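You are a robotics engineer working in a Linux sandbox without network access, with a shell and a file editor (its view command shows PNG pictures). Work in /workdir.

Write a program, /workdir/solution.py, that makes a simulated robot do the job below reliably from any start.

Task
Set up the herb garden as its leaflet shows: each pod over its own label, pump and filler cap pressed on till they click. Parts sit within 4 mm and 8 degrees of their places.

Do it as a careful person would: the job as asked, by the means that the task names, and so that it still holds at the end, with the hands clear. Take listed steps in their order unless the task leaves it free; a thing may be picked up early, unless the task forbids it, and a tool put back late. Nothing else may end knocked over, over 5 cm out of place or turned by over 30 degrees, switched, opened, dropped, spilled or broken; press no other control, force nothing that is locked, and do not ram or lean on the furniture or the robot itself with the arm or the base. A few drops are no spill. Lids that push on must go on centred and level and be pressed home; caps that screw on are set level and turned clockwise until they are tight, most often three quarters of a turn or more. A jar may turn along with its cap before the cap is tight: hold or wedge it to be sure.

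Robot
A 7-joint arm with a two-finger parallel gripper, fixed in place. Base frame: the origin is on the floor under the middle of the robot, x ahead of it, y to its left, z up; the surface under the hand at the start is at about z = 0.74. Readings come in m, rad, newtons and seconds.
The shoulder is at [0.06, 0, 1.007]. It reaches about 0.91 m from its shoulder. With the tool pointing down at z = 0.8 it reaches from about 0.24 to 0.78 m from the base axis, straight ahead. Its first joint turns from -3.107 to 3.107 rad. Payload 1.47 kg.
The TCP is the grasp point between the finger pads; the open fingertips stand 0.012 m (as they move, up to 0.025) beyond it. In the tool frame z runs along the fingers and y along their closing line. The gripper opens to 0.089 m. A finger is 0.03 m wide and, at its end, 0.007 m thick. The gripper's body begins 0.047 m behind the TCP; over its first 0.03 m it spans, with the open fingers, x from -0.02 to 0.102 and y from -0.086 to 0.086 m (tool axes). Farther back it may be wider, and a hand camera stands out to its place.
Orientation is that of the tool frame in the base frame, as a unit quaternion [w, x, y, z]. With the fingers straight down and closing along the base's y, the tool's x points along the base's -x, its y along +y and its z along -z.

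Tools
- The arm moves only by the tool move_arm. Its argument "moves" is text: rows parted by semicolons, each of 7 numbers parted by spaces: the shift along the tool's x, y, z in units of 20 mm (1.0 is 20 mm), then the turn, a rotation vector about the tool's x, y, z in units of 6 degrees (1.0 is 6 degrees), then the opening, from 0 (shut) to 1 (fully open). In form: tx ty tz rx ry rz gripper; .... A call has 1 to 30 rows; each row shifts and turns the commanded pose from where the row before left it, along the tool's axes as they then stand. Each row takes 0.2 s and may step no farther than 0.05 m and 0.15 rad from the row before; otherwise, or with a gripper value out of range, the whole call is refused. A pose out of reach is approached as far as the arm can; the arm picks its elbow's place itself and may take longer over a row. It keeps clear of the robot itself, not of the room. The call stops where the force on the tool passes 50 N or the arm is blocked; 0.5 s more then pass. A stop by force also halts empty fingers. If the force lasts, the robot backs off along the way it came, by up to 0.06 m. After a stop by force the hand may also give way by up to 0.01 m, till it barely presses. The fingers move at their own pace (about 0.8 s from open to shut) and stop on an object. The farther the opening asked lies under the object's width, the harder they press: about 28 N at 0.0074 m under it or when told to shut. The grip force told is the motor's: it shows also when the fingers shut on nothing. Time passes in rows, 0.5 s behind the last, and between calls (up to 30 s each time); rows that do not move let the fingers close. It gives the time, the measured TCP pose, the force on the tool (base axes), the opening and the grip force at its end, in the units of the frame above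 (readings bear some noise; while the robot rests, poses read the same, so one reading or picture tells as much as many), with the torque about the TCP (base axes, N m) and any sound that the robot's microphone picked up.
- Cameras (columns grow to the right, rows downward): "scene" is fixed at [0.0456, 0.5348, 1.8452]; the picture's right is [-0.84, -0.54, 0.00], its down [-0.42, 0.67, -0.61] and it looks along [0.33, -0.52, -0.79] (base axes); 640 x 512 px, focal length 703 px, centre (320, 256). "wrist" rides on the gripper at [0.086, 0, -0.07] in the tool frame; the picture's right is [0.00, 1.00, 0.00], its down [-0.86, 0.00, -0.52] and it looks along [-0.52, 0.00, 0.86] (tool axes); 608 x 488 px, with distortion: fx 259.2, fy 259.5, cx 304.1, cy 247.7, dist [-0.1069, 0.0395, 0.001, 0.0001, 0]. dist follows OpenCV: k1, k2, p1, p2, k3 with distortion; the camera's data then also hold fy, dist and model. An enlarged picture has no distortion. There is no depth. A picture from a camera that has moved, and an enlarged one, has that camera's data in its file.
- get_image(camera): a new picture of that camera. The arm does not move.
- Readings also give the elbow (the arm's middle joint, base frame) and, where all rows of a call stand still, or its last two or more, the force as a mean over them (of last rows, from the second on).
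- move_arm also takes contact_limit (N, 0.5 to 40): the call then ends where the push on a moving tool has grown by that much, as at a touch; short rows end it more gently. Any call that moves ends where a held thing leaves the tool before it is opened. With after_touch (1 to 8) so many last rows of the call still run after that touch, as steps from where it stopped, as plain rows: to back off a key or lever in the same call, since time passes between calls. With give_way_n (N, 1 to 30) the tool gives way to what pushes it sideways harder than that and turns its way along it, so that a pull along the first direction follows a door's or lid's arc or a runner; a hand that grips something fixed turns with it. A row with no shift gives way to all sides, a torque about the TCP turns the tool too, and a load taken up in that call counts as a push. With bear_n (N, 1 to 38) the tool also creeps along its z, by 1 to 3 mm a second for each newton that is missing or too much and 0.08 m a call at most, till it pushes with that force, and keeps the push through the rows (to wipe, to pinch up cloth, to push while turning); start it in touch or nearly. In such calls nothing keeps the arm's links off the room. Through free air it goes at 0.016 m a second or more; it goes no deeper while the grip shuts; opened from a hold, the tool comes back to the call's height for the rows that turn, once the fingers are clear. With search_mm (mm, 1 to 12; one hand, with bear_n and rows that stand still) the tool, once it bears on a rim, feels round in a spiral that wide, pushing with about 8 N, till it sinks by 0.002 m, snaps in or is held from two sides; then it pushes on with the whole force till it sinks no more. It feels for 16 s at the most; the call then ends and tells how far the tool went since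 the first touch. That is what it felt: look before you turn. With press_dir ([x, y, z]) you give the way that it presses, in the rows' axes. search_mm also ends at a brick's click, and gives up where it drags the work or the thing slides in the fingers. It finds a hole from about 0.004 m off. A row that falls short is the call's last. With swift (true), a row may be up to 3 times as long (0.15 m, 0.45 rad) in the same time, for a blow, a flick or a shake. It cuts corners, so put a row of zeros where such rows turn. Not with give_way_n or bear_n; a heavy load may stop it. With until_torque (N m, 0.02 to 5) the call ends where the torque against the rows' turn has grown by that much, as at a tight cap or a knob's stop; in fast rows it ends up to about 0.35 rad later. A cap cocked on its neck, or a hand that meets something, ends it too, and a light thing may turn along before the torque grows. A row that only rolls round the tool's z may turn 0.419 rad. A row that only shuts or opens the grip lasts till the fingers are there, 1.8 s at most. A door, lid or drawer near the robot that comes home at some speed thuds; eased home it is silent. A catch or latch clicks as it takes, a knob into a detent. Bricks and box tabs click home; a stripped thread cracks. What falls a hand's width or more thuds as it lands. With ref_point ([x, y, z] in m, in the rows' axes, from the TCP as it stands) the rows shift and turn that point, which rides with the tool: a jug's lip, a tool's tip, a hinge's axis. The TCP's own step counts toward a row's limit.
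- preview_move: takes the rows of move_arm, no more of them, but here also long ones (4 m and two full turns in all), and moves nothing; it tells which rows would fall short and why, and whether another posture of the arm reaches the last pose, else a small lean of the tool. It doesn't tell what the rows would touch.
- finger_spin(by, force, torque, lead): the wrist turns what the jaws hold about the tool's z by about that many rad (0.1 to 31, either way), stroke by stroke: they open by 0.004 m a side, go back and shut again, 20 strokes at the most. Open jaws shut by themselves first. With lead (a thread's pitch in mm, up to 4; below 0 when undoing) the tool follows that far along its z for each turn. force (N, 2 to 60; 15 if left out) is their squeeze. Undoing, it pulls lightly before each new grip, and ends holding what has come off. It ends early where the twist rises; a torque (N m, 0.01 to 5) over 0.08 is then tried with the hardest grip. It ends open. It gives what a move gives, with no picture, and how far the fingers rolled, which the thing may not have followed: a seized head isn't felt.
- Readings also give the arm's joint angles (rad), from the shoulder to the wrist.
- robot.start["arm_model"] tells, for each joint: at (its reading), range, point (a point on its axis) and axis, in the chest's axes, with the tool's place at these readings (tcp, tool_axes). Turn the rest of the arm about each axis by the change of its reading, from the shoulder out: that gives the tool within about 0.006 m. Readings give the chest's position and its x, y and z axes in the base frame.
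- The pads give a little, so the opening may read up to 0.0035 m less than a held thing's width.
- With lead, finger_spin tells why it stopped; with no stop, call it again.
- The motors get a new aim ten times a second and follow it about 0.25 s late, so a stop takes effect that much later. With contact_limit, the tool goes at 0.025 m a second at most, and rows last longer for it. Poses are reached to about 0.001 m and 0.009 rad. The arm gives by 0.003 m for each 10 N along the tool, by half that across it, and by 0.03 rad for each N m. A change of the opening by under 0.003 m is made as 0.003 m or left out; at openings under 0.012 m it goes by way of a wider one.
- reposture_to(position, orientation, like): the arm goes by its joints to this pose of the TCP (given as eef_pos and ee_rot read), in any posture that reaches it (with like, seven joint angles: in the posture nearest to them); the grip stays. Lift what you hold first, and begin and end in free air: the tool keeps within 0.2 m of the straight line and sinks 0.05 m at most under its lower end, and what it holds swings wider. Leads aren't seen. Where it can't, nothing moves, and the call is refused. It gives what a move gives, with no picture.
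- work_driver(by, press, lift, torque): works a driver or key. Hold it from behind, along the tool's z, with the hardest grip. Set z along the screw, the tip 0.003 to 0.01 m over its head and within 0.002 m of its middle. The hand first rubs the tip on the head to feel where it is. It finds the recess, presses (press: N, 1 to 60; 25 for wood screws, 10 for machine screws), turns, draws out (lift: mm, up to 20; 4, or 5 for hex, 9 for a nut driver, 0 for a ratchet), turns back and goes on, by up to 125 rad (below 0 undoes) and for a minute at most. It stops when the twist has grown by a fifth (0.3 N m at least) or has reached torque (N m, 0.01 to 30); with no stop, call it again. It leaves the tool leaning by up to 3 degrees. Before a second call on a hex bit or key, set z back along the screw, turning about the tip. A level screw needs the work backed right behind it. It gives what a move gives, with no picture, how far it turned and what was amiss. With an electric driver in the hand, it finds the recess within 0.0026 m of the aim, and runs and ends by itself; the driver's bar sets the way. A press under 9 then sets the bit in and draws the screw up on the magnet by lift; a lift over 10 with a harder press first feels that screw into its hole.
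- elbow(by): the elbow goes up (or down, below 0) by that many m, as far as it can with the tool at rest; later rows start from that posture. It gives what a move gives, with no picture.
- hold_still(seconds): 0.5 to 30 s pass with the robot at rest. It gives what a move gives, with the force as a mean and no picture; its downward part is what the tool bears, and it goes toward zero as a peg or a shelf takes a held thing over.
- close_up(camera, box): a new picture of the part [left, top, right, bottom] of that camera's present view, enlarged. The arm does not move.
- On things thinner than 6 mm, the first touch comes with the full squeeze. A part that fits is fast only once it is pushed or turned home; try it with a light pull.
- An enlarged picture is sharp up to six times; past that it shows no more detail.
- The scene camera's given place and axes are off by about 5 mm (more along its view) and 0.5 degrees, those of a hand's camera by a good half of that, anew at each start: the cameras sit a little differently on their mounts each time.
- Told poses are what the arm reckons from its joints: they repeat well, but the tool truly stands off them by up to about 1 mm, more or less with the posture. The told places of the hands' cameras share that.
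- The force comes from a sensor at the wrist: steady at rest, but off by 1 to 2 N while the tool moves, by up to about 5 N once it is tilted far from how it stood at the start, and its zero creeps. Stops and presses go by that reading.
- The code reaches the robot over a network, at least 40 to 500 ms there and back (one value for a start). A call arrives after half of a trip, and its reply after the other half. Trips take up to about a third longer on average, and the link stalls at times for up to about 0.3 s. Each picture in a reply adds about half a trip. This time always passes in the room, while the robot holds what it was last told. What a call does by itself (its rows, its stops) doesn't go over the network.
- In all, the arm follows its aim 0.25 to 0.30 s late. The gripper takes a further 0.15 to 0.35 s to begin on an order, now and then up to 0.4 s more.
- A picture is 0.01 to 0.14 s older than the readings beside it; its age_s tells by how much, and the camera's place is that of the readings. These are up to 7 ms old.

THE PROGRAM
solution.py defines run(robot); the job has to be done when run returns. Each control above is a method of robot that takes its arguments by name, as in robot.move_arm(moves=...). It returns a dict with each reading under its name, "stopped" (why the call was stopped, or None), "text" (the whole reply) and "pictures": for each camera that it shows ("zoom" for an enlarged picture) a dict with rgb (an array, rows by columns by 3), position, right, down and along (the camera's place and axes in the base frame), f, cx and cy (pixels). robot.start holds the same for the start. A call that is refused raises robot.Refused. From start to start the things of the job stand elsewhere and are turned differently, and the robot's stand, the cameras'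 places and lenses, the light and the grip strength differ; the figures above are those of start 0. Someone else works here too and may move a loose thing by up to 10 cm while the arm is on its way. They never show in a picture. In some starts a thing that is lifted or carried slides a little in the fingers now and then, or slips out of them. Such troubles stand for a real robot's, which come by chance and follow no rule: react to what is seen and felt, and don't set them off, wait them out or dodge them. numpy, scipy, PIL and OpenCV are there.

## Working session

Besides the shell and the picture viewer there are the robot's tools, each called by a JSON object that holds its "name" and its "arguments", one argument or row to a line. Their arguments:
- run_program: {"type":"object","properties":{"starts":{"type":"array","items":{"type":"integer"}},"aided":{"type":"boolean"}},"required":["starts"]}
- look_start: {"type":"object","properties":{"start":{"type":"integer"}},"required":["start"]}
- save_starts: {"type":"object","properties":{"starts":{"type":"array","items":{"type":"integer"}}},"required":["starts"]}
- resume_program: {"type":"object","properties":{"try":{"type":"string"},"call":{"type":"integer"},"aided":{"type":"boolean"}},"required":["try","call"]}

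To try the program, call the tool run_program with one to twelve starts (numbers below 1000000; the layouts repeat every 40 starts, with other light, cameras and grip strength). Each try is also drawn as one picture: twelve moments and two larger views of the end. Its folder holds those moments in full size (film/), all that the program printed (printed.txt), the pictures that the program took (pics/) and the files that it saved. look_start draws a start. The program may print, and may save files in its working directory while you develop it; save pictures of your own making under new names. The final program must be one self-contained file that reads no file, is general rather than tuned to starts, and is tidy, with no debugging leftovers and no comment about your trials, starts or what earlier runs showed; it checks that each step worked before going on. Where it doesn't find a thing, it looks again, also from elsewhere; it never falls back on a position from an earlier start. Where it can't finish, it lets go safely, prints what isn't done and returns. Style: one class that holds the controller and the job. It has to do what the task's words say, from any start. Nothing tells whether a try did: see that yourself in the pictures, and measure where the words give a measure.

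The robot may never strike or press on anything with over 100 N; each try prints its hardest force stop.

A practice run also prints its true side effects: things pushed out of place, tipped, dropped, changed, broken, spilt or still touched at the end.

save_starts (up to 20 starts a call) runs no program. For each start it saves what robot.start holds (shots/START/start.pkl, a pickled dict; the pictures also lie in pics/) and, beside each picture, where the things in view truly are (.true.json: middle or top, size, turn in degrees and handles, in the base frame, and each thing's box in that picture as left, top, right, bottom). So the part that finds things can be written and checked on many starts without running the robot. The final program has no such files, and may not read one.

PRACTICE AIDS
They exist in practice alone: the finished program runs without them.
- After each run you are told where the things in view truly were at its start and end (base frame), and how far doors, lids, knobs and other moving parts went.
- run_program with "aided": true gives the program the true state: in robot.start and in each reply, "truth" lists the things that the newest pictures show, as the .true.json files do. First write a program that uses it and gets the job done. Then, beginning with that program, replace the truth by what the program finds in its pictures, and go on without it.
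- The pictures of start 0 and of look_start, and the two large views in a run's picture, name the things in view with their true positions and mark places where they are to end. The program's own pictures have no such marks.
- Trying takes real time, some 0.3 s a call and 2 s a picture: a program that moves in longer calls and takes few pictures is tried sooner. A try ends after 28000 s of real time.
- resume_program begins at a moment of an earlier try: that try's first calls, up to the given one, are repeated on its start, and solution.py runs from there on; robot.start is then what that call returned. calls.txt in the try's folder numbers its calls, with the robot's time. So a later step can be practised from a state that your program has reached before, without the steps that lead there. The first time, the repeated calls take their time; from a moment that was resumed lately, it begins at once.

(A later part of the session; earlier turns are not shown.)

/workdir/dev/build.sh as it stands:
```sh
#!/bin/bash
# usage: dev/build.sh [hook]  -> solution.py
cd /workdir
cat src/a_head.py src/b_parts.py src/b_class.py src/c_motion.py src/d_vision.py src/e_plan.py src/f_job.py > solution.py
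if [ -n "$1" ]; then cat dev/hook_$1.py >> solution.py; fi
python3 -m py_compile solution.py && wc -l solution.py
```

```bash
cd /workdir; cat src/e_plan.py src/f_job.py
```

```text
    # ---- Choosing grips ----

    def obstacles(self, but=None):
        if self.bench is None:
            return ROBOT_COLUMN + [UNEXPLORED]
        solids = ROBOT_COLUMN + placed(self.bench, [BOARD, TABLE, STAND_BLOCK] + placed(self.leaflet, LEAFLET))
        for part in self.parts:
            if part is not but and part is not self.held and part.frame is not None:
                solids += placed(part.frame, SHAPES[part.kind].solids)
        return solids

    def costs(self, tools, width, play, solids):
        """How bad tool poses are for taking or leaving a part; endless where the hand cannot go."""
        shape = balls(hand_solids(width, width + 2 * play))
        costs = np.full(len(tools), np.inf)
        free = np.flatnonzero(self.gaps(tools, shape, placed(self.bench, [TABLE])).min(1) > 0.001)
        if len(free):
            gaps = np.min([self.gaps(tools[free] @ pose(-back * UP), shape, solids)
                           for back in (0, 0.025, 0.05)], 0)
            free, gaps = free[gaps.min(1) > 0.001], gaps[gaps.min(1) > 0.001]
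        if len(free):
            joints, room = self.postures(tools[free])
            arm = self.arm_clearance(joints, solids[len(ROBOT_COLUMN):])
            beside = self.gaps(tools[free], shape, placed(self.bench, SURROUNDINGS))
            costs[free] = (((1 - np.minimum(gaps / 0.012, 1)) ** 2).sum(1)
                           + np.clip(-beside / 0.02, 0, 3).sum(1) + 5 * np.maximum(0.35 - room, 0)
                           + (1 + tools[free, 2, 2]) + np.where((room > 0.03) & (arm > 0.01), 0, np.inf))
        for bump in self.bumps:
            costs += 4 * np.exp(-(norm(tools[:, :3, 3] - bump[:3, 3], axis=1) / 0.02) ** 2
                                - (norm(tools[:, :3, 2] - bump[:3, 2], axis=1) / 0.4) ** 2)
        return costs

    def way(self, part, hold, frame, drops=(0,), in_hand=None):
        """The cheapest tool pose for a grip on a part at a pose, and from how high it would be let go."""
        tool = hold.tool if in_hand is None else inv(in_hand)
        options = [(frame @ spin(turn) @ tool, drop) for turn in SHAPES[part.kind].turns for drop in drops]
        costs = self.costs(np.array([raised(*option) for option in options]), hold.width,
                           0.005 if frame is part.frame and not hold.rough else 0.002, self.obstacles(part))
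        costs += np.array([drop / 0.015 for _, drop in options])
        tool, drop = options[costs.argmin()]
        return Record(cost=hold.cost / 2 + costs.min(), hold=hold, tool=tool, drop=drop)

    def plan(self, part, seat, drops):
        """The cheapest way to take a part so that it can be left at a seat."""
        best = Record(cost=np.inf)
        for hold in SHAPES[part.kind].grips:
            if hold.cost + 1 > best.cost:
                break
            way = self.way(part, hold, part.frame)
            if way.cost < best.cost:
                way.cost += self.way(part, hold, seat, drops).cost
                best = min(best, way, key=lambda option: option.cost)
        return best

    def free_places(self, part):
        """Two places on the board with much room round them and within easy reach."""
        places = carry(self.bench, np.mgrid[-0.2:0.09:0.02, -0.32:0.33:0.02, 0:1].reshape(3, -1).T)
        others = [solid for solid in self.obstacles(part) if carry(solid[0], solid[1])[2] > BOARD_LEVEL + 0.002]
        merit = (np.minimum(distance(places + 0.01 * UP, others), 0.12)
                 - 0.3 * np.maximum(abs(norm(places[:, :2], axis=1) - 0.48) - 0.1, 0))
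        first = places[merit.argmax()]
        return first, places[np.where(norm(places - first, axis=1) > 0.12, merit, -1).argmax()]

    def detour(self, part, seat, drops, grips):
        """The cheapest way to put a part down elsewhere, from where a new grip does better."""
        shape, best = SHAPES[part.kind], Record(cost=np.inf)
        takes = sorted((self.way(part, hold, part.frame) for hold in grips), key=lambda way: way.cost)[:14]
        leaves = sorted((self.way(part, hold, seat, drops) for hold in shape.grips), key=lambda way: way.cost)[:14]
        rests = [np.eye(4), pose(turn=turn_of(part.frame))]
        rests += [spin(yaw) @ pitch(90 if len(shape.turns) > 1 else 0) for yaw in range(0, 360, 45)]
        for place, rest in product(self.free_places(part), rests):
            stage = grounded(part.kind, pose(place) @ rest @ pose(-shape.middle), BOARD_LEVEL)
            there, onward = ([way.cost + self.way(part, way.hold, stage).cost if way.cost < best.cost else np.inf
                              for way in ways] for ways in (takes, leaves))
            cost, way = 1 + np.hypot(min(there), min(*onward, 15 + tilt_of(stage) / 10)), takes[np.argmin(there)]
            if cost < best.cost:
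                best = Record(cost=cost, hold=way.hold, tool=way.tool, stage=stage)
        return best

    def choose(self, part, seat, step):
        """How to take a part: straight to its seat, by a detour or, at worst, with a rough grip."""
        shape, way = SHAPES[part.kind], self.plan(part, seat, step.drops)
        if way.cost > 5 + 3 * step.detours:
            way = min(way, self.detour(part, seat, step.drops, shape.grips), key=lambda option: option.cost)
        if way.cost == np.inf and (grips := rough_grips(shape, part.frame)):
            way = self.detour(part, seat, step.drops, grips)
        if way.cost == np.inf:
            raise Setback(f"the hand cannot get at the {part.kind}")
        return way

    def viewpoint(self, part, views):
        """A tool pose with a clear view of a part, from another side than the views so far."""
        shape, solids = SHAPES[part.kind], self.obstacles(part)
        middle, edges = carry(part.frame, shape.middle), carry(part.frame, shape.edges[::3, :3])
        tools = np.array([pose(middle) @ spin(yaw) @ pitch(lean) @ DOWN @ pose((-0.02, 0, -shape.radius - back))
                          for yaw, lean, back in product(range(0, 360, 30), (0, 20, -20, 40, -40), (0.06, 0.13))])
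        eyes = (tools @ CAMERA)[:, :3, 3]
        costs = self.costs(tools, self.opening, 0, self.obstacles()) + 4 * norm(eyes - middle, axis=1)
        costs += 0.15 * norm(turn_of(inv(self.tool) @ tools), axis=1)
        fingers = finger_solids(self.opening)
        costs += [5 * hidden(edges, eye, solids + placed(tool, fingers)).mean() for tool, eye in zip(tools, eyes)]
        for view in views:
            costs += 8 * np.maximum(0.65 - norm(unit(eyes - middle) - unit(view.told[:3, 3] - middle), axis=1), 0)
        if costs.min() == np.inf:
            raise Setback(f"no view of the {part.kind}")
        return tools[costs.argmin()]

    # ---- Looking round ----

    def look_down(self, area, eye, aim, heading):
        """A wide view from high above, given the camera's place and its aim on a level."""
        eye, aim = carry(area, [(*eye, 0.39), (*aim, 0)])
        tools = np.array([pose(place, swing(-UP, unit(aim - place))) @ spin(heading) @ pitch(16) @ DOWN
                          @ pose(-CAMERA[:3, 3]) for place in np.linspace(eye, (0.45, 0, eye[2]), 25)])
        self.travel(tools[np.minimum(self.postures(tools)[1], 0.15).argmax()], FULL_OPENING)
        return self.photograph(carry(self.tool @ CAMERA, [(-0.62, -0.8, 1), (0.62, 0.2, 1)]))

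    def find_tank(self):
        for x, y in ((0.53, -0.17), (0.5, 0.1), (0.42, -0.42), (0.4, 0.35), (0.53, -0.1)):
            area = pose((x, y, BOARD_LEVEL))
            views = [self.look_down(area, (-0.05, 0), (0, 0), 90)]
            frame = self.outlines("tank", views, area)[0]
            if self.judge("tank", [frame], views, []).quality > 0.6:
                self.bench = self.tank.frame = frame
                return
        raise Setback("the tank is not to be seen")

    def sweep(self):
        """Wide views of the bench, spaced anew each time; the first two show its middle."""
        views, offsets = [], next(self.spacings) * np.arange(-2, 3)
        for x, aim, way, heading in ((-0.16, -0.07, 1, 90), (0.03, -0.01, -1, 270)):
            for y in way * offsets:
                with suppress(Setback):
                    views.append(self.look_down(self.bench, (x, y), (aim, 1.1 * y), heading))
        if len(views) < 4:
            raise Setback("the bench cannot be looked over")
        return sorted(views, key=lambda view: abs(carry(inv(self.bench), view.told[:3, 3])[1]))

    def get_bearings(self):
        """Finds the tank, calibrates the camera on it, and finds the parts and the labels."""
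        self.correction = np.eye(4)
        self.find_tank()
        wide, near = self.sweep(), []
        self.balance_colours(wide)
        for x, heading in ((-0.05, 315), (0, 225), (0, 135), (-0.05, 45)):
            with suppress(Setback):
                self.travel(self.within_reach(self.bench @ pose((x, 0, 0.14)) @ spin(heading) @ DOWN))
                near.append(self.photograph(self.outline_of(self.tank)))
        frame, support = self.calibrate(self.bench, wide + near)
        if support < 0.6:
            raise Setback("the camera cannot be calibrated")
        self.bench = self.tank.frame = frame
        self.survey(wide)
        self.steps = leaflet_steps(Record(part=self.tank), self.read_labels(wide + near))
        return True

    def survey(self, views):
        """Finds every part that is not yet in its place."""
        self.find_leaflet(views)
        loose = [(part, part.frame) for part in self.parts if not part.seated]
        for part, _ in loose:
            part.frame = None
        for part, last_seen in loose:
            part.frame = last_seen
            self.find(part, views)

    @staticmethod
    def outline_of(part):
        return carry(part.frame, SHAPES[part.kind].edges[:, :3])

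    def inspect(self, part):
        """Measures a part from close by and from two sides."""
        views = []
        for _ in range(2):
            self.travel(self.viewpoint(part, views))
            views.append(self.photograph(self.outline_of(part)[:, None] + 0.02 * np.r_[np.eye(3), -np.eye(3)]))
        solids = self.obstacles(part)
        found = self.judge(part.kind, [part.frame], views, solids)
        if found.support < 0.7 and SHAPES[part.kind].round:
            spot = carry(part.frame, SHAPES[part.kind].middle)
            frames = self.poses_near(part.kind, spot, UPRIGHT + FALLEN, views, solids)
            found = max(found, self.judge(part.kind, frames, views, solids), key=lambda option: option.quality)
        if found.quality < 0.4:
            self.false_finds.append((part.kind, part.frame[:3, 3]))
            raise Setback(f"the {part.kind} is not where it was")
        part.frame = found.frame
        return views

    def seat_of(self, step, views=()):
        """A step's place, after the views have shown how far the light tank has been shoved."""
        owner = step.owner.part
        if views:
            frame, support = self.fit(owner.kind, owner.frame, views, self.obstacles(owner) + self.load(), NUDGED, 0.004)
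            shift = frame @ inv(owner.frame)
            for part in self.parts:
                if part.seated and support > 0.5:
                    part.frame = shift @ part.frame
        return owner.frame @ step.place

    def load(self):
        return [] if self.held is None else placed(self.tool @ self.in_hand, SHAPES[self.held.kind].solids)

    # ---- Handling ----

    def take(self, part, way):
        """Goes up to a part, looks once more, grips it and lifts it."""
        hold = way.hold
        self.travel(way.tool @ pose(-0.05 * UP), hold.width + (0.004 if hold.rough else 0.01))
        view = self.photograph(self.outline_of(part))
        frame, support = self.fit(part.kind, part.frame, [view], self.obstacles(part), NUDGED, 0.002,
                                  pose(carry(part.frame, hold.point)))
        if support < 0.45:
            raise Setback(f"the {part.kind} has moved")
        tool, part.frame = frame @ inv(part.frame) @ way.tool, frame
        if self.straight(tool, 0.003, contact_limit=4) and norm(self.tool[:3, 3] - tool[:3, 3]) > 0.003:
            self.bumps.append(tool)
            raise Setback(f"the hand met something by the {part.kind}")
        for pinch in (0.004, 0.008, 0.012, 0.016) if hold.rough else (0.004 if SHAPES[part.kind].round else 0.008,):
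            self.set_fingers(hold.width - pinch)
            if self.squeeze > 10:
                break
        self.held, self.hold, self.taken_at = part, hold, self.tool
        self.in_hand = inv(self.tool) @ frame
        self.in_hand[1, 3] -= carry(self.in_hand, hold.point)[1]
        if self.squeeze < 3 or (abs(self.width - hold.width + 0.001) > 0.003 and not hold.rough):
            raise Setback(f"the fingers missed the {part.kind}")
        if self.straight(raised(self.tool, 0.04)):
            raise Setback(f"the {part.kind} did not come up")

    def check_grip(self, view):
        """Measures how the held part sits in the fingers now; it may have sunk or swivelled."""
        pivot, best = pose(carry(self.in_hand, self.hold.point)), (0, None)
        for span, sink, swivel in ((0.0015, 0, 0), (0.004, 0, 0), (0.003, 0.003, 0), (0.004, 0.007, 0),
                                   (0.004, -0.004, 0), *((0.004, 0, angle) for angle in (14, -14, 30, -30))):
            axes = self.tool @ pose(sink * UP) @ pivot @ pitch(swivel)
            frame, support = self.fit(self.held.kind, axes @ inv(pivot) @ self.in_hand, [view], [],
                                      IN_THE_FINGERS, span, axes)
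            if support > best[0] + 0.03:
                best = support, frame
            if best[0] > 0.88:
                break
        if best[0] < 0.4:
            raise Setback(f"the {self.held.kind} is not held as it should be")
        self.in_hand = inv(self.tool) @ best[1]

    def nearest_turn(self, kind, frame, to):
        """Of the poses in which a part looks the same, the one that is turned least from another."""
        return max((frame @ spin(turn) for turn in SHAPES[kind].turns), key=lambda option: np.trace(option.T[:3, :3] @ to[:3, :3]))

    def lower(self, seat, drop, catch):
        """Lowers the held part; if it sticks, twists it to and fro under a light push. Tells if it went in."""
        for twists in (True, False):
            height = (self.tool @ self.in_hand - seat)[2, 3]
            self.straight(raised(self.tool, (drop or -0.005) - height), 0.003, contact_limit=4)
            frame = self.tool @ self.in_hand
            if self.squeeze < 3 or (frame - seat)[2, 3] < drop + catch:
                return True
            if twists:
                angle = min(SHAPES[self.held.kind].twist, 12 if tilt_of(self.tool @ DOWN) < 20 else 4)
                self.send([raised(frame, -0.003) @ spin(angle * share) @ inv(self.in_hand)
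                           for share in (0, 0.5, 1, 0.5, 0, -0.5, -1, -0.5) * 2 + (0,)], rests=1)
        return False

    def insert(self, part, step):
        """Puts the held part in its place; where it catches, lifts it, looks again and feels beside."""
        shape = SHAPES[part.kind]
        for nudge in ((0, 0), (0, 0), (1.5, 0), (-1.5, 0), (0, 1.2), (0, -1.2), (3, 0), (-3, 0)):
            seat = self.seat_of(step)
            way = self.way(part, self.hold, seat, step.drops, self.in_hand)
            if way.cost == np.inf:
                raise Setback(f"the {part.kind} cannot be put in with this grip")
            self.travel(pose(seat[:3, :3] @ step.sight) @ raised(way.tool, step.mouth))
            around = self.outline_of(step.owner.part)
            around = around[norm(around - raised(seat, step.mouth)[:3, 3], axis=1) < shape.radius + 0.05]
            view = self.photograph(np.vstack([around, carry(self.tool @ self.in_hand, shape.edges[:, :3])]))
            self.check_grip(view)
            seat = self.nearest_turn(part.kind, self.seat_of(step, [view]), self.tool @ self.in_hand)
            aim = pose(unit(self.tool[:3, :2].T * (1, 1, 0)).T @ nudge / 1000) @ seat
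            self.straight(raised(aim, step.mouth + 0.005) @ inv(self.in_hand), rests=1)
            self.centre(self.in_hand[:3, 3], aim[:3, 3], step.play)
            if self.lower(aim, way.drop, step.catch):
                part.frame = seat
                return self.release()
            self.straight(raised(self.tool, 0.03))
        raise Setback(f"the {part.kind} does not go in")

    def release(self):
        self.set_fingers(self.hold.width + 0.006)
        self.held = None
        self.straight(self.tool @ pose(-0.05 * UP))

    def put_down(self, tool):
        self.travel(raised(tool, 0.03))
        self.straight(raised(tool, -0.002), 0.003, contact_limit=4)
        self.held.frame = self.tool @ self.in_hand
        self.release()

    def press(self, part, step):
        """Presses a part home with the fingertips till it clicks."""
        opening, top = step.press
        tools = np.array([pose(carry(part.frame, top * UP) + tip_reach(opening) * UP) @ spin(yaw) @ DOWN
                          for yaw in range(0, 360, 15)])
        tool = tools[self.costs(tools, opening, 0, self.obstacles(part)).argmin()]
        self.travel(raised(tool, 0.012), opening)
        rest, pushed = self.force, np.zeros(3)
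        self.straight(raised(tool, -0.003), 0.003, contact_limit=3)
        for _ in range(24):
            push = self.force - rest
            if self.clicked or push[2] > HARDEST_PRESS - 1:
                break
            shift = np.r_[0.00015 * push[:2], -min(0.0025, 0.0005 * (HARDEST_PRESS - push[2]))]
            pushed += shift
            if self.send([pose(shift) @ self.tool], rests=1):
                break
        self.send([pose(-share * pushed) @ self.tool for share in (0.25, 0.5, 0.75, 1)], rests=1)
        self.straight(raised(self.tool, 0.05))

    def let_go(self):
        """Puts back what the hand still holds, and draws the hand clear."""
        if self.held is not None and self.squeeze > 3:
            with suppress(Setback):
                return self.put_down(self.taken_at)
        if self.held is not None:
            self.held.frame = grounded(self.held.kind, self.tool @ self.in_hand, BOARD_LEVEL)
            return self.release()
        self.straight(self.within_reach(self.tool @ pose(-0.03 * UP)))

    # ---- The job ----

    def sits(self, part, seat):
        error = inv(seat) @ self.nearest_turn(part.kind, part.frame, seat)
        return (norm(error[:2, 3]) < 0.004 and abs(error[2, 3]) < 0.003 and tilt_of(error) < 7
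                and (SHAPES[part.kind].round or abs(turn_of(error)[2]) < 0.12))

    def advance(self):
        """Does the next thing that the present step needs; tells whether the step is done."""
        step, seat = self.step, self.seat_of(self.step)
        part = min((part for part in self.parts if part.kind == step.kind and not part.seated and part.frame is not None),
                   key=lambda part: norm(part.frame[:3, 3] - seat[:3, 3]), default=None)
        if part is None:
            raise Setback(f"no {step.kind} is to be seen")
        if not (step.press and self.clicked):
            views = self.inspect(part)
            if norm(part.frame[:3, 3] - seat[:3, 3]) < 0.02:
                seat = self.seat_of(step, views)
            if step.press and any(self.sits(part, raised(seat, proud)) for proud in (0, 0.003)):
                self.press(part, step)
                return False
        if self.clicked if step.press else self.sits(part, seat):
            part.frame, part.seated, step.part = seat, True, part
            return True
        way = self.choose(part, seat, step)
        self.take(part, way)
        if hasattr(way, "stage"):
            step.detours += 1
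            self.put_down(self.way(part, way.hold, way.stage, (0,), self.in_hand).tool)
        else:
            self.insert(part, step)
        return False

    def persist(self, action, attempts):
        """Repeats an action till it tells that it is done; after a setback, looks round first."""
        trouble = None
        for _ in range(attempts):
            try:
                if trouble:
                    self.let_go()
                if trouble and self.step:
                    self.survey(self.sweep())
                trouble = None
                if action():
                    return
            except (Setback, self.robot.Refused) as error:
                trouble = error
                print(f"Looking again: {trouble}.")
        raise Setback(trouble or "a part does not stay in its place")

    def run(self):
        try:
            self.persist(self.get_bearings, 4)
            for self.step in self.steps:
                self.clicked = False
                self.persist(self.advance, 16)
            print("The herb garden is set up.")
        except Setback as trouble:
            left = [part.kind for part in self.parts if not part.seated]
            print(f"Stopped: {trouble}. Not in place: {', '.join(left)}.")
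            self.let_go()
        self.straight(self.within_reach(raised(self.tool, 0.05)))


def run(robot):
    HerbGarden(robot).run()
```

```bash
cd /workdir; cat dev/hook_log.py; cat dev/lg.sh; cat dev/resume.sh; cat dev/ed.py; cat dev/show.py; ls runs | tail -30
```

```text
# ======== dev hook ========
exec(r'''
import pickle,time,traceback
KIND={'level float':'float','planter deck':'deck','grow basket':'basket','basil pod':'basil','sage pod':'sage','dill pod':'dill','sprouting dome':'dome','lamp post':'post','grow lamp':'lamp','water pump':'pump','filler cap':'cap','planter tank':'tank'}
HH={'pump':.036,'float':.078,'deck':.026,'basket':.05,'dome':.031,'cap':.016,'post':.19,'lamp':.028,'tank':.06}
def centre_of(kind,frame): return carry(frame,[{'lamp':-.039,'tank':.0175}.get(kind,0),0,HH.get(kind,.055)/2])
def run(robot):
    np.set_printoptions(suppress=True,linewidth=200)
    L=open('log.txt','w'); S=Record(truth=robot.start.get('truth') or [],last=robot.start,meta=[],stack=[],t0=time.time(),n=0,judged=[])
    def log(*a): print(*a,file=L,flush=True)
    def err(kind,frame,axes=np.eye(4)):
        if frame is None: return 'NONE'
        T=[t for t in S.truth if KIND.get(t['name'])==kind]; c=centre_of(kind,frame)
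        if not T: return f't{tilt_of(frame):.1f}'
        t=min(T,key=lambda t:norm(c-t['centre'])); y=''
        if kind in('deck','lamp','tank','post'): y=f" yaw{(np.degrees(np.arctan2(frame[1,0],frame[0,0]))-t['yaw']-90+45)%90-45:.1f}"
        return f"e{((c-t['centre'])@axes[:3,:3]*1e3).round(1)} t{tilt_of(frame):.1f}/{t['tilt']}{y}"
    class R:
        Refused=robot.Refused; start=robot.start
        def __getattr__(s,name):
            def call(**k):
                r=getattr(robot,name)(**k); S.n+=1
                if r.get('truth'): S.truth=r['truth']
                if name=='move_arm': S.last=r
                if r.get('heard') and 'press' in S.stack: log('      press',np.round(r['eef_pos'],4),'F',np.round(r['wrist_force'],1),'T',np.round(r['wrist_torque'],2),'w',r['width'],r['gripper_force'])
                if name=='move_arm' and 'out of reach' in r['text']: log('      REACH call',S.n,S.stack[-1:],'q',np.round(r['joint angles'],2),np.round(r['eef_pos'],3),[l for l in r['text'].splitlines() if 'reach' in l][0][48:200])
                if r.get('heard'): log('      HEARD',r['heard'],'call',S.n)
                if r.get('stopped') and 'as much as' not in r['stopped']: log('      stop:',r['stopped'][:70],r['wrist_force'],'call',S.n,S.stack[-1:])
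                return r
            return call
    RES=globals().get('RESUME')
    if RES:
        run_,call_=list(RES.items())[0]; D=pickle.load(open(f'/workdir/runs/{run_}/meta.pkl','rb')); now=robot.start; R.start=D['start']; S.n=call_
    j=HerbGarden(R())
    if RES:
        m=[m for m in D['meta'] if m['call']<=call_][-1]; j.note(now); j.opening=j.width if j.width<.088 else FULL_OPENING
        j.correction,j.balance,j.bench,j.leaflet=m['correction'],m['balance'],m['bench'],m['leaflet']; j.parts=[Record(**p) for p in m['parts']]; j.tank=j.parts[0]
        steps=leaflet_steps(Record(part=j.tank),HERBS)
        for st in steps:
            c=[p for p in j.parts if p.kind==st.kind and p.seated]
            if st.owner.part is None or not c: continue
            p=min(c,key=lambda p:norm((p.frame-j.seat_of(st))[:3,3]))
            if norm((p.frame-j.seat_of(st))[:3,3])<.01: st.part=p
        j.steps=[st for st in steps if st.part is None][:globals().get('COUNT',99)]; j.get_bearings=lambda: True; j.step=j.steps[0]
        if m['held']:
            j.held=min([p for p in j.parts if p.kind==m['held'] and not p.seated and p.frame is not None],key=lambda p:norm((p.frame-j.seat_of(j.step))[:3,3])); j.in_hand=m['in_hand']; j.hold=Record(**m['hold']); j.opening=j.hold.width-(.004 if SHAPES[m['held']].round else .008); j.taken_at=j.held.frame@inv(j.in_hand)
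    def wrap_(name,after):
        f=getattr(j,name)
        def g(*a,**k):
            S.stack.append(name)
            try: r=f(*a,**k)
            except Setback as e:
                if name=='advance' or name=='get_bearings': log('  !!SETBACK',e,'call',S.n)
                raise
            finally: S.stack.pop()
            after(r,*a,**k); return r
        setattr(j,name,g)
    def fitted(r,kind,*a,**k): S.fit=r; S.fits=getattr(S,'fits',[])[-8:]+[round(r[1],2)]
    def judged(r,*a,**k): S.judged.append(r)
    def shot(v,*a):
        S.judged=[]
        S.meta.append(dict(call=S.n,tag='/'.join(S.stack[1:]),tool=j.tool.copy(),w=j.width,joints=j.joints,truth=S.truth,held=j.held and j.held.kind,in_hand=j.in_hand,hold=j.hold and vars(j.hold),correction=j.correction,balance=j.balance,bench=j.bench,leaflet=j.leaflet,parts=[dict(vars(p)) for p in j.parts]))
    wrap_('fit',fitted); wrap_('judge',judged); wrap_('photograph',shot)
    wrap_('calibrate',lambda r,*a: log('calib',round(r[1],2),(j.correction[:3,3]*1e3).round(1),np.degrees(turn_of(j.correction)).round(2),r[0][:3,3].round(4)))
    def found(r,part,views):
        keep=S.truth; S.truth=sum([m['truth'] for m in S.meta[-14:]],[]); log('  find',part.kind,f'q{r.quality:.2f}',err(part.kind,part.frame)); S.truth=keep
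    wrap_('find',found)
    wrap_('find_leaflet',lambda r,v: log('  leaflet',j.leaflet[:3,3].round(3),np.degrees(turn_of(j.leaflet)[2]).round(1),'views',len(v)))
    wrap_('get_bearings',lambda r: log('labels',[x.kind for x in j.steps[6:9]],f'{time.time()-S.t0:.0f}s'))
    wrap_('inspect',lambda r,p: log('  inspect',p.kind,[f'q{x.quality:.2f} s{x.support:.2f}' for x in S.judged],err(p.kind,p.frame),'call',S.n))
    wrap_('plan',lambda r,*a: log('  plan',round(r.cost,1),r.cost<np.inf and (round(r.hold.cost,2),round(tilt_of(r.tool@DOWN)))))
    wrap_('detour',lambda r,*a: log('  detour',round(r.cost,1),r.cost<np.inf and (round(r.hold.cost,2),round(tilt_of(r.tool@DOWN)),round(tilt_of(r.stage)))))
    wrap_('take',lambda r,p,w: log('  took s',S.fits[-1],'w',j.width,j.squeeze,'call',S.n))
    wrap_('check_grip',lambda r,v: log('  grip s',S.fits[-1],err(j.held.kind,j.tool@j.in_hand,j.tool),'vs plan',(carry(j.in_hand,j.hold.point)-carry(inv(j.hold.tool),j.hold.point)).round(4)*1e3,np.degrees(swing(inv(j.hold.tool)[:3,2],j.in_hand[:3,2])).round(1)))
    wrap_('seat_of',lambda r,st,views=(): views and log('  owner s',S.fits[-1],err(st.owner.part.kind,st.owner.part.frame)))
    def moved(r,goal,stride=.02,**k):
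        if stride==.003 and j.held is not None and S.stack[-1]=='lower': log('  down to',round(((j.tool@j.in_hand)[2,3]-j.seat_of(j.step)[2,3])*1e3,1),'F',j.force.round(1))
        if stride==.003 and r and S.stack[-1]=='take': log('  approach stop',((inv(j.tool)@goal)[:3,3]*1e3).round(1),'F',j.force.round(1),'call',S.n)
    wrap_('straight',moved)
    f_=j.raise_elbow
    def re_(): q=j.joints; f_(); log('  elbow',q.round(2),'->',j.joints.round(2),'call',S.n)
    j.raise_elbow=re_
    for name in ('insert','press','let_go','sweep','put_down','advance','lower'): wrap_(name,lambda *a:None)
    pers=j.persist
    def persist(act,n):
        if j.step: log('==',j.step.kind,'call',S.n,f"sim {S.last['time_s']:.0f}s real {time.time()-S.t0:.0f}s cpu {time.process_time():.0f}s")
        pers(act,min(n,globals().get('TRIES',99)))
    j.persist=persist
    S.stack.append('top')
    try: globals()['experiment'](j,log) if 'experiment' in globals() else j.run()
    except Exception: log(traceback.format_exc()); print('CRASH')
    finally:
        log('end call',S.n,f'{time.time()-S.t0:.0f}s'); pickle.dump(dict(meta=S.meta,start={k:v for k,v in robot.start.items()}),open('meta.pkl','wb'))
''')
#!/bin/bash
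# lg.sh run from to : compact log lines between two patterns
f=/workdir/runs/$1/log.txt
sed -n "/$2/,/$3/p" $f | awk '/find /{ if (split($3,a,"q")>1 && a[2]>=0.55 && $0 !~ /\/[1-9]/) next } {print}' | tr -s ' ' | cut -c1-140
#!/bin/bash
# resume.sh run call [count of steps] [tries]: solution.py that goes on from that call of that run (nothing held)
cd /workdir; dev/build.sh log; echo "RESUME={'$1':$2}; COUNT=${3:-99}; TRIES=${4:-99}" >> solution.py
import re
def sub(p,a,b):
    p='/workdir/src/'+p+'.py' if '/' not in p else p
    s=open(p).read(); assert s.count(a)==1,(p,a,s.count(a)); open(p,'w').write(s.replace(a,b))
def swap(p,first,until,new):
    p='/workdir/src/'+p+'.py' if '/' not in p else p
    s=open(p).read(); a=s.index(first); b=s.index(until,a) if until else len(s); open(p,'w').write(s[:a]+new+s[b:])
exec(open('/workdir/dev/off.py').read())
# show.py run call call ... : the pictures taken at these calls
calls=[int(c) for c in sys.argv[2:]]; j,V=load(sys.argv[1],lambda m:m['call'] in calls)
tile([label(Image.fromarray(v.raw).resize((456,366)),v.name) for v in V],3)
for v in V: print(v.name,v.m['w'],v.m['tool'][:3,3].round(3))
011_start18
011_start19
012_start15
012_start17
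013_start14
013_start15
013_start17
013_start19
014_start17
015_start17
016_start15
017_start1
017_start10
017_start13
017_start3
018_start0
018_start10
018_start11
018_start12
018_start14
018_start2
018_start4
018_start5
018_start7
018_start9
019_start0
020_start0
021_start4
022_start14
023_start14
```

```bash
cd /workdir; dev/build.sh log; python -c "import solution"
```

```text
1364 solution.py
```

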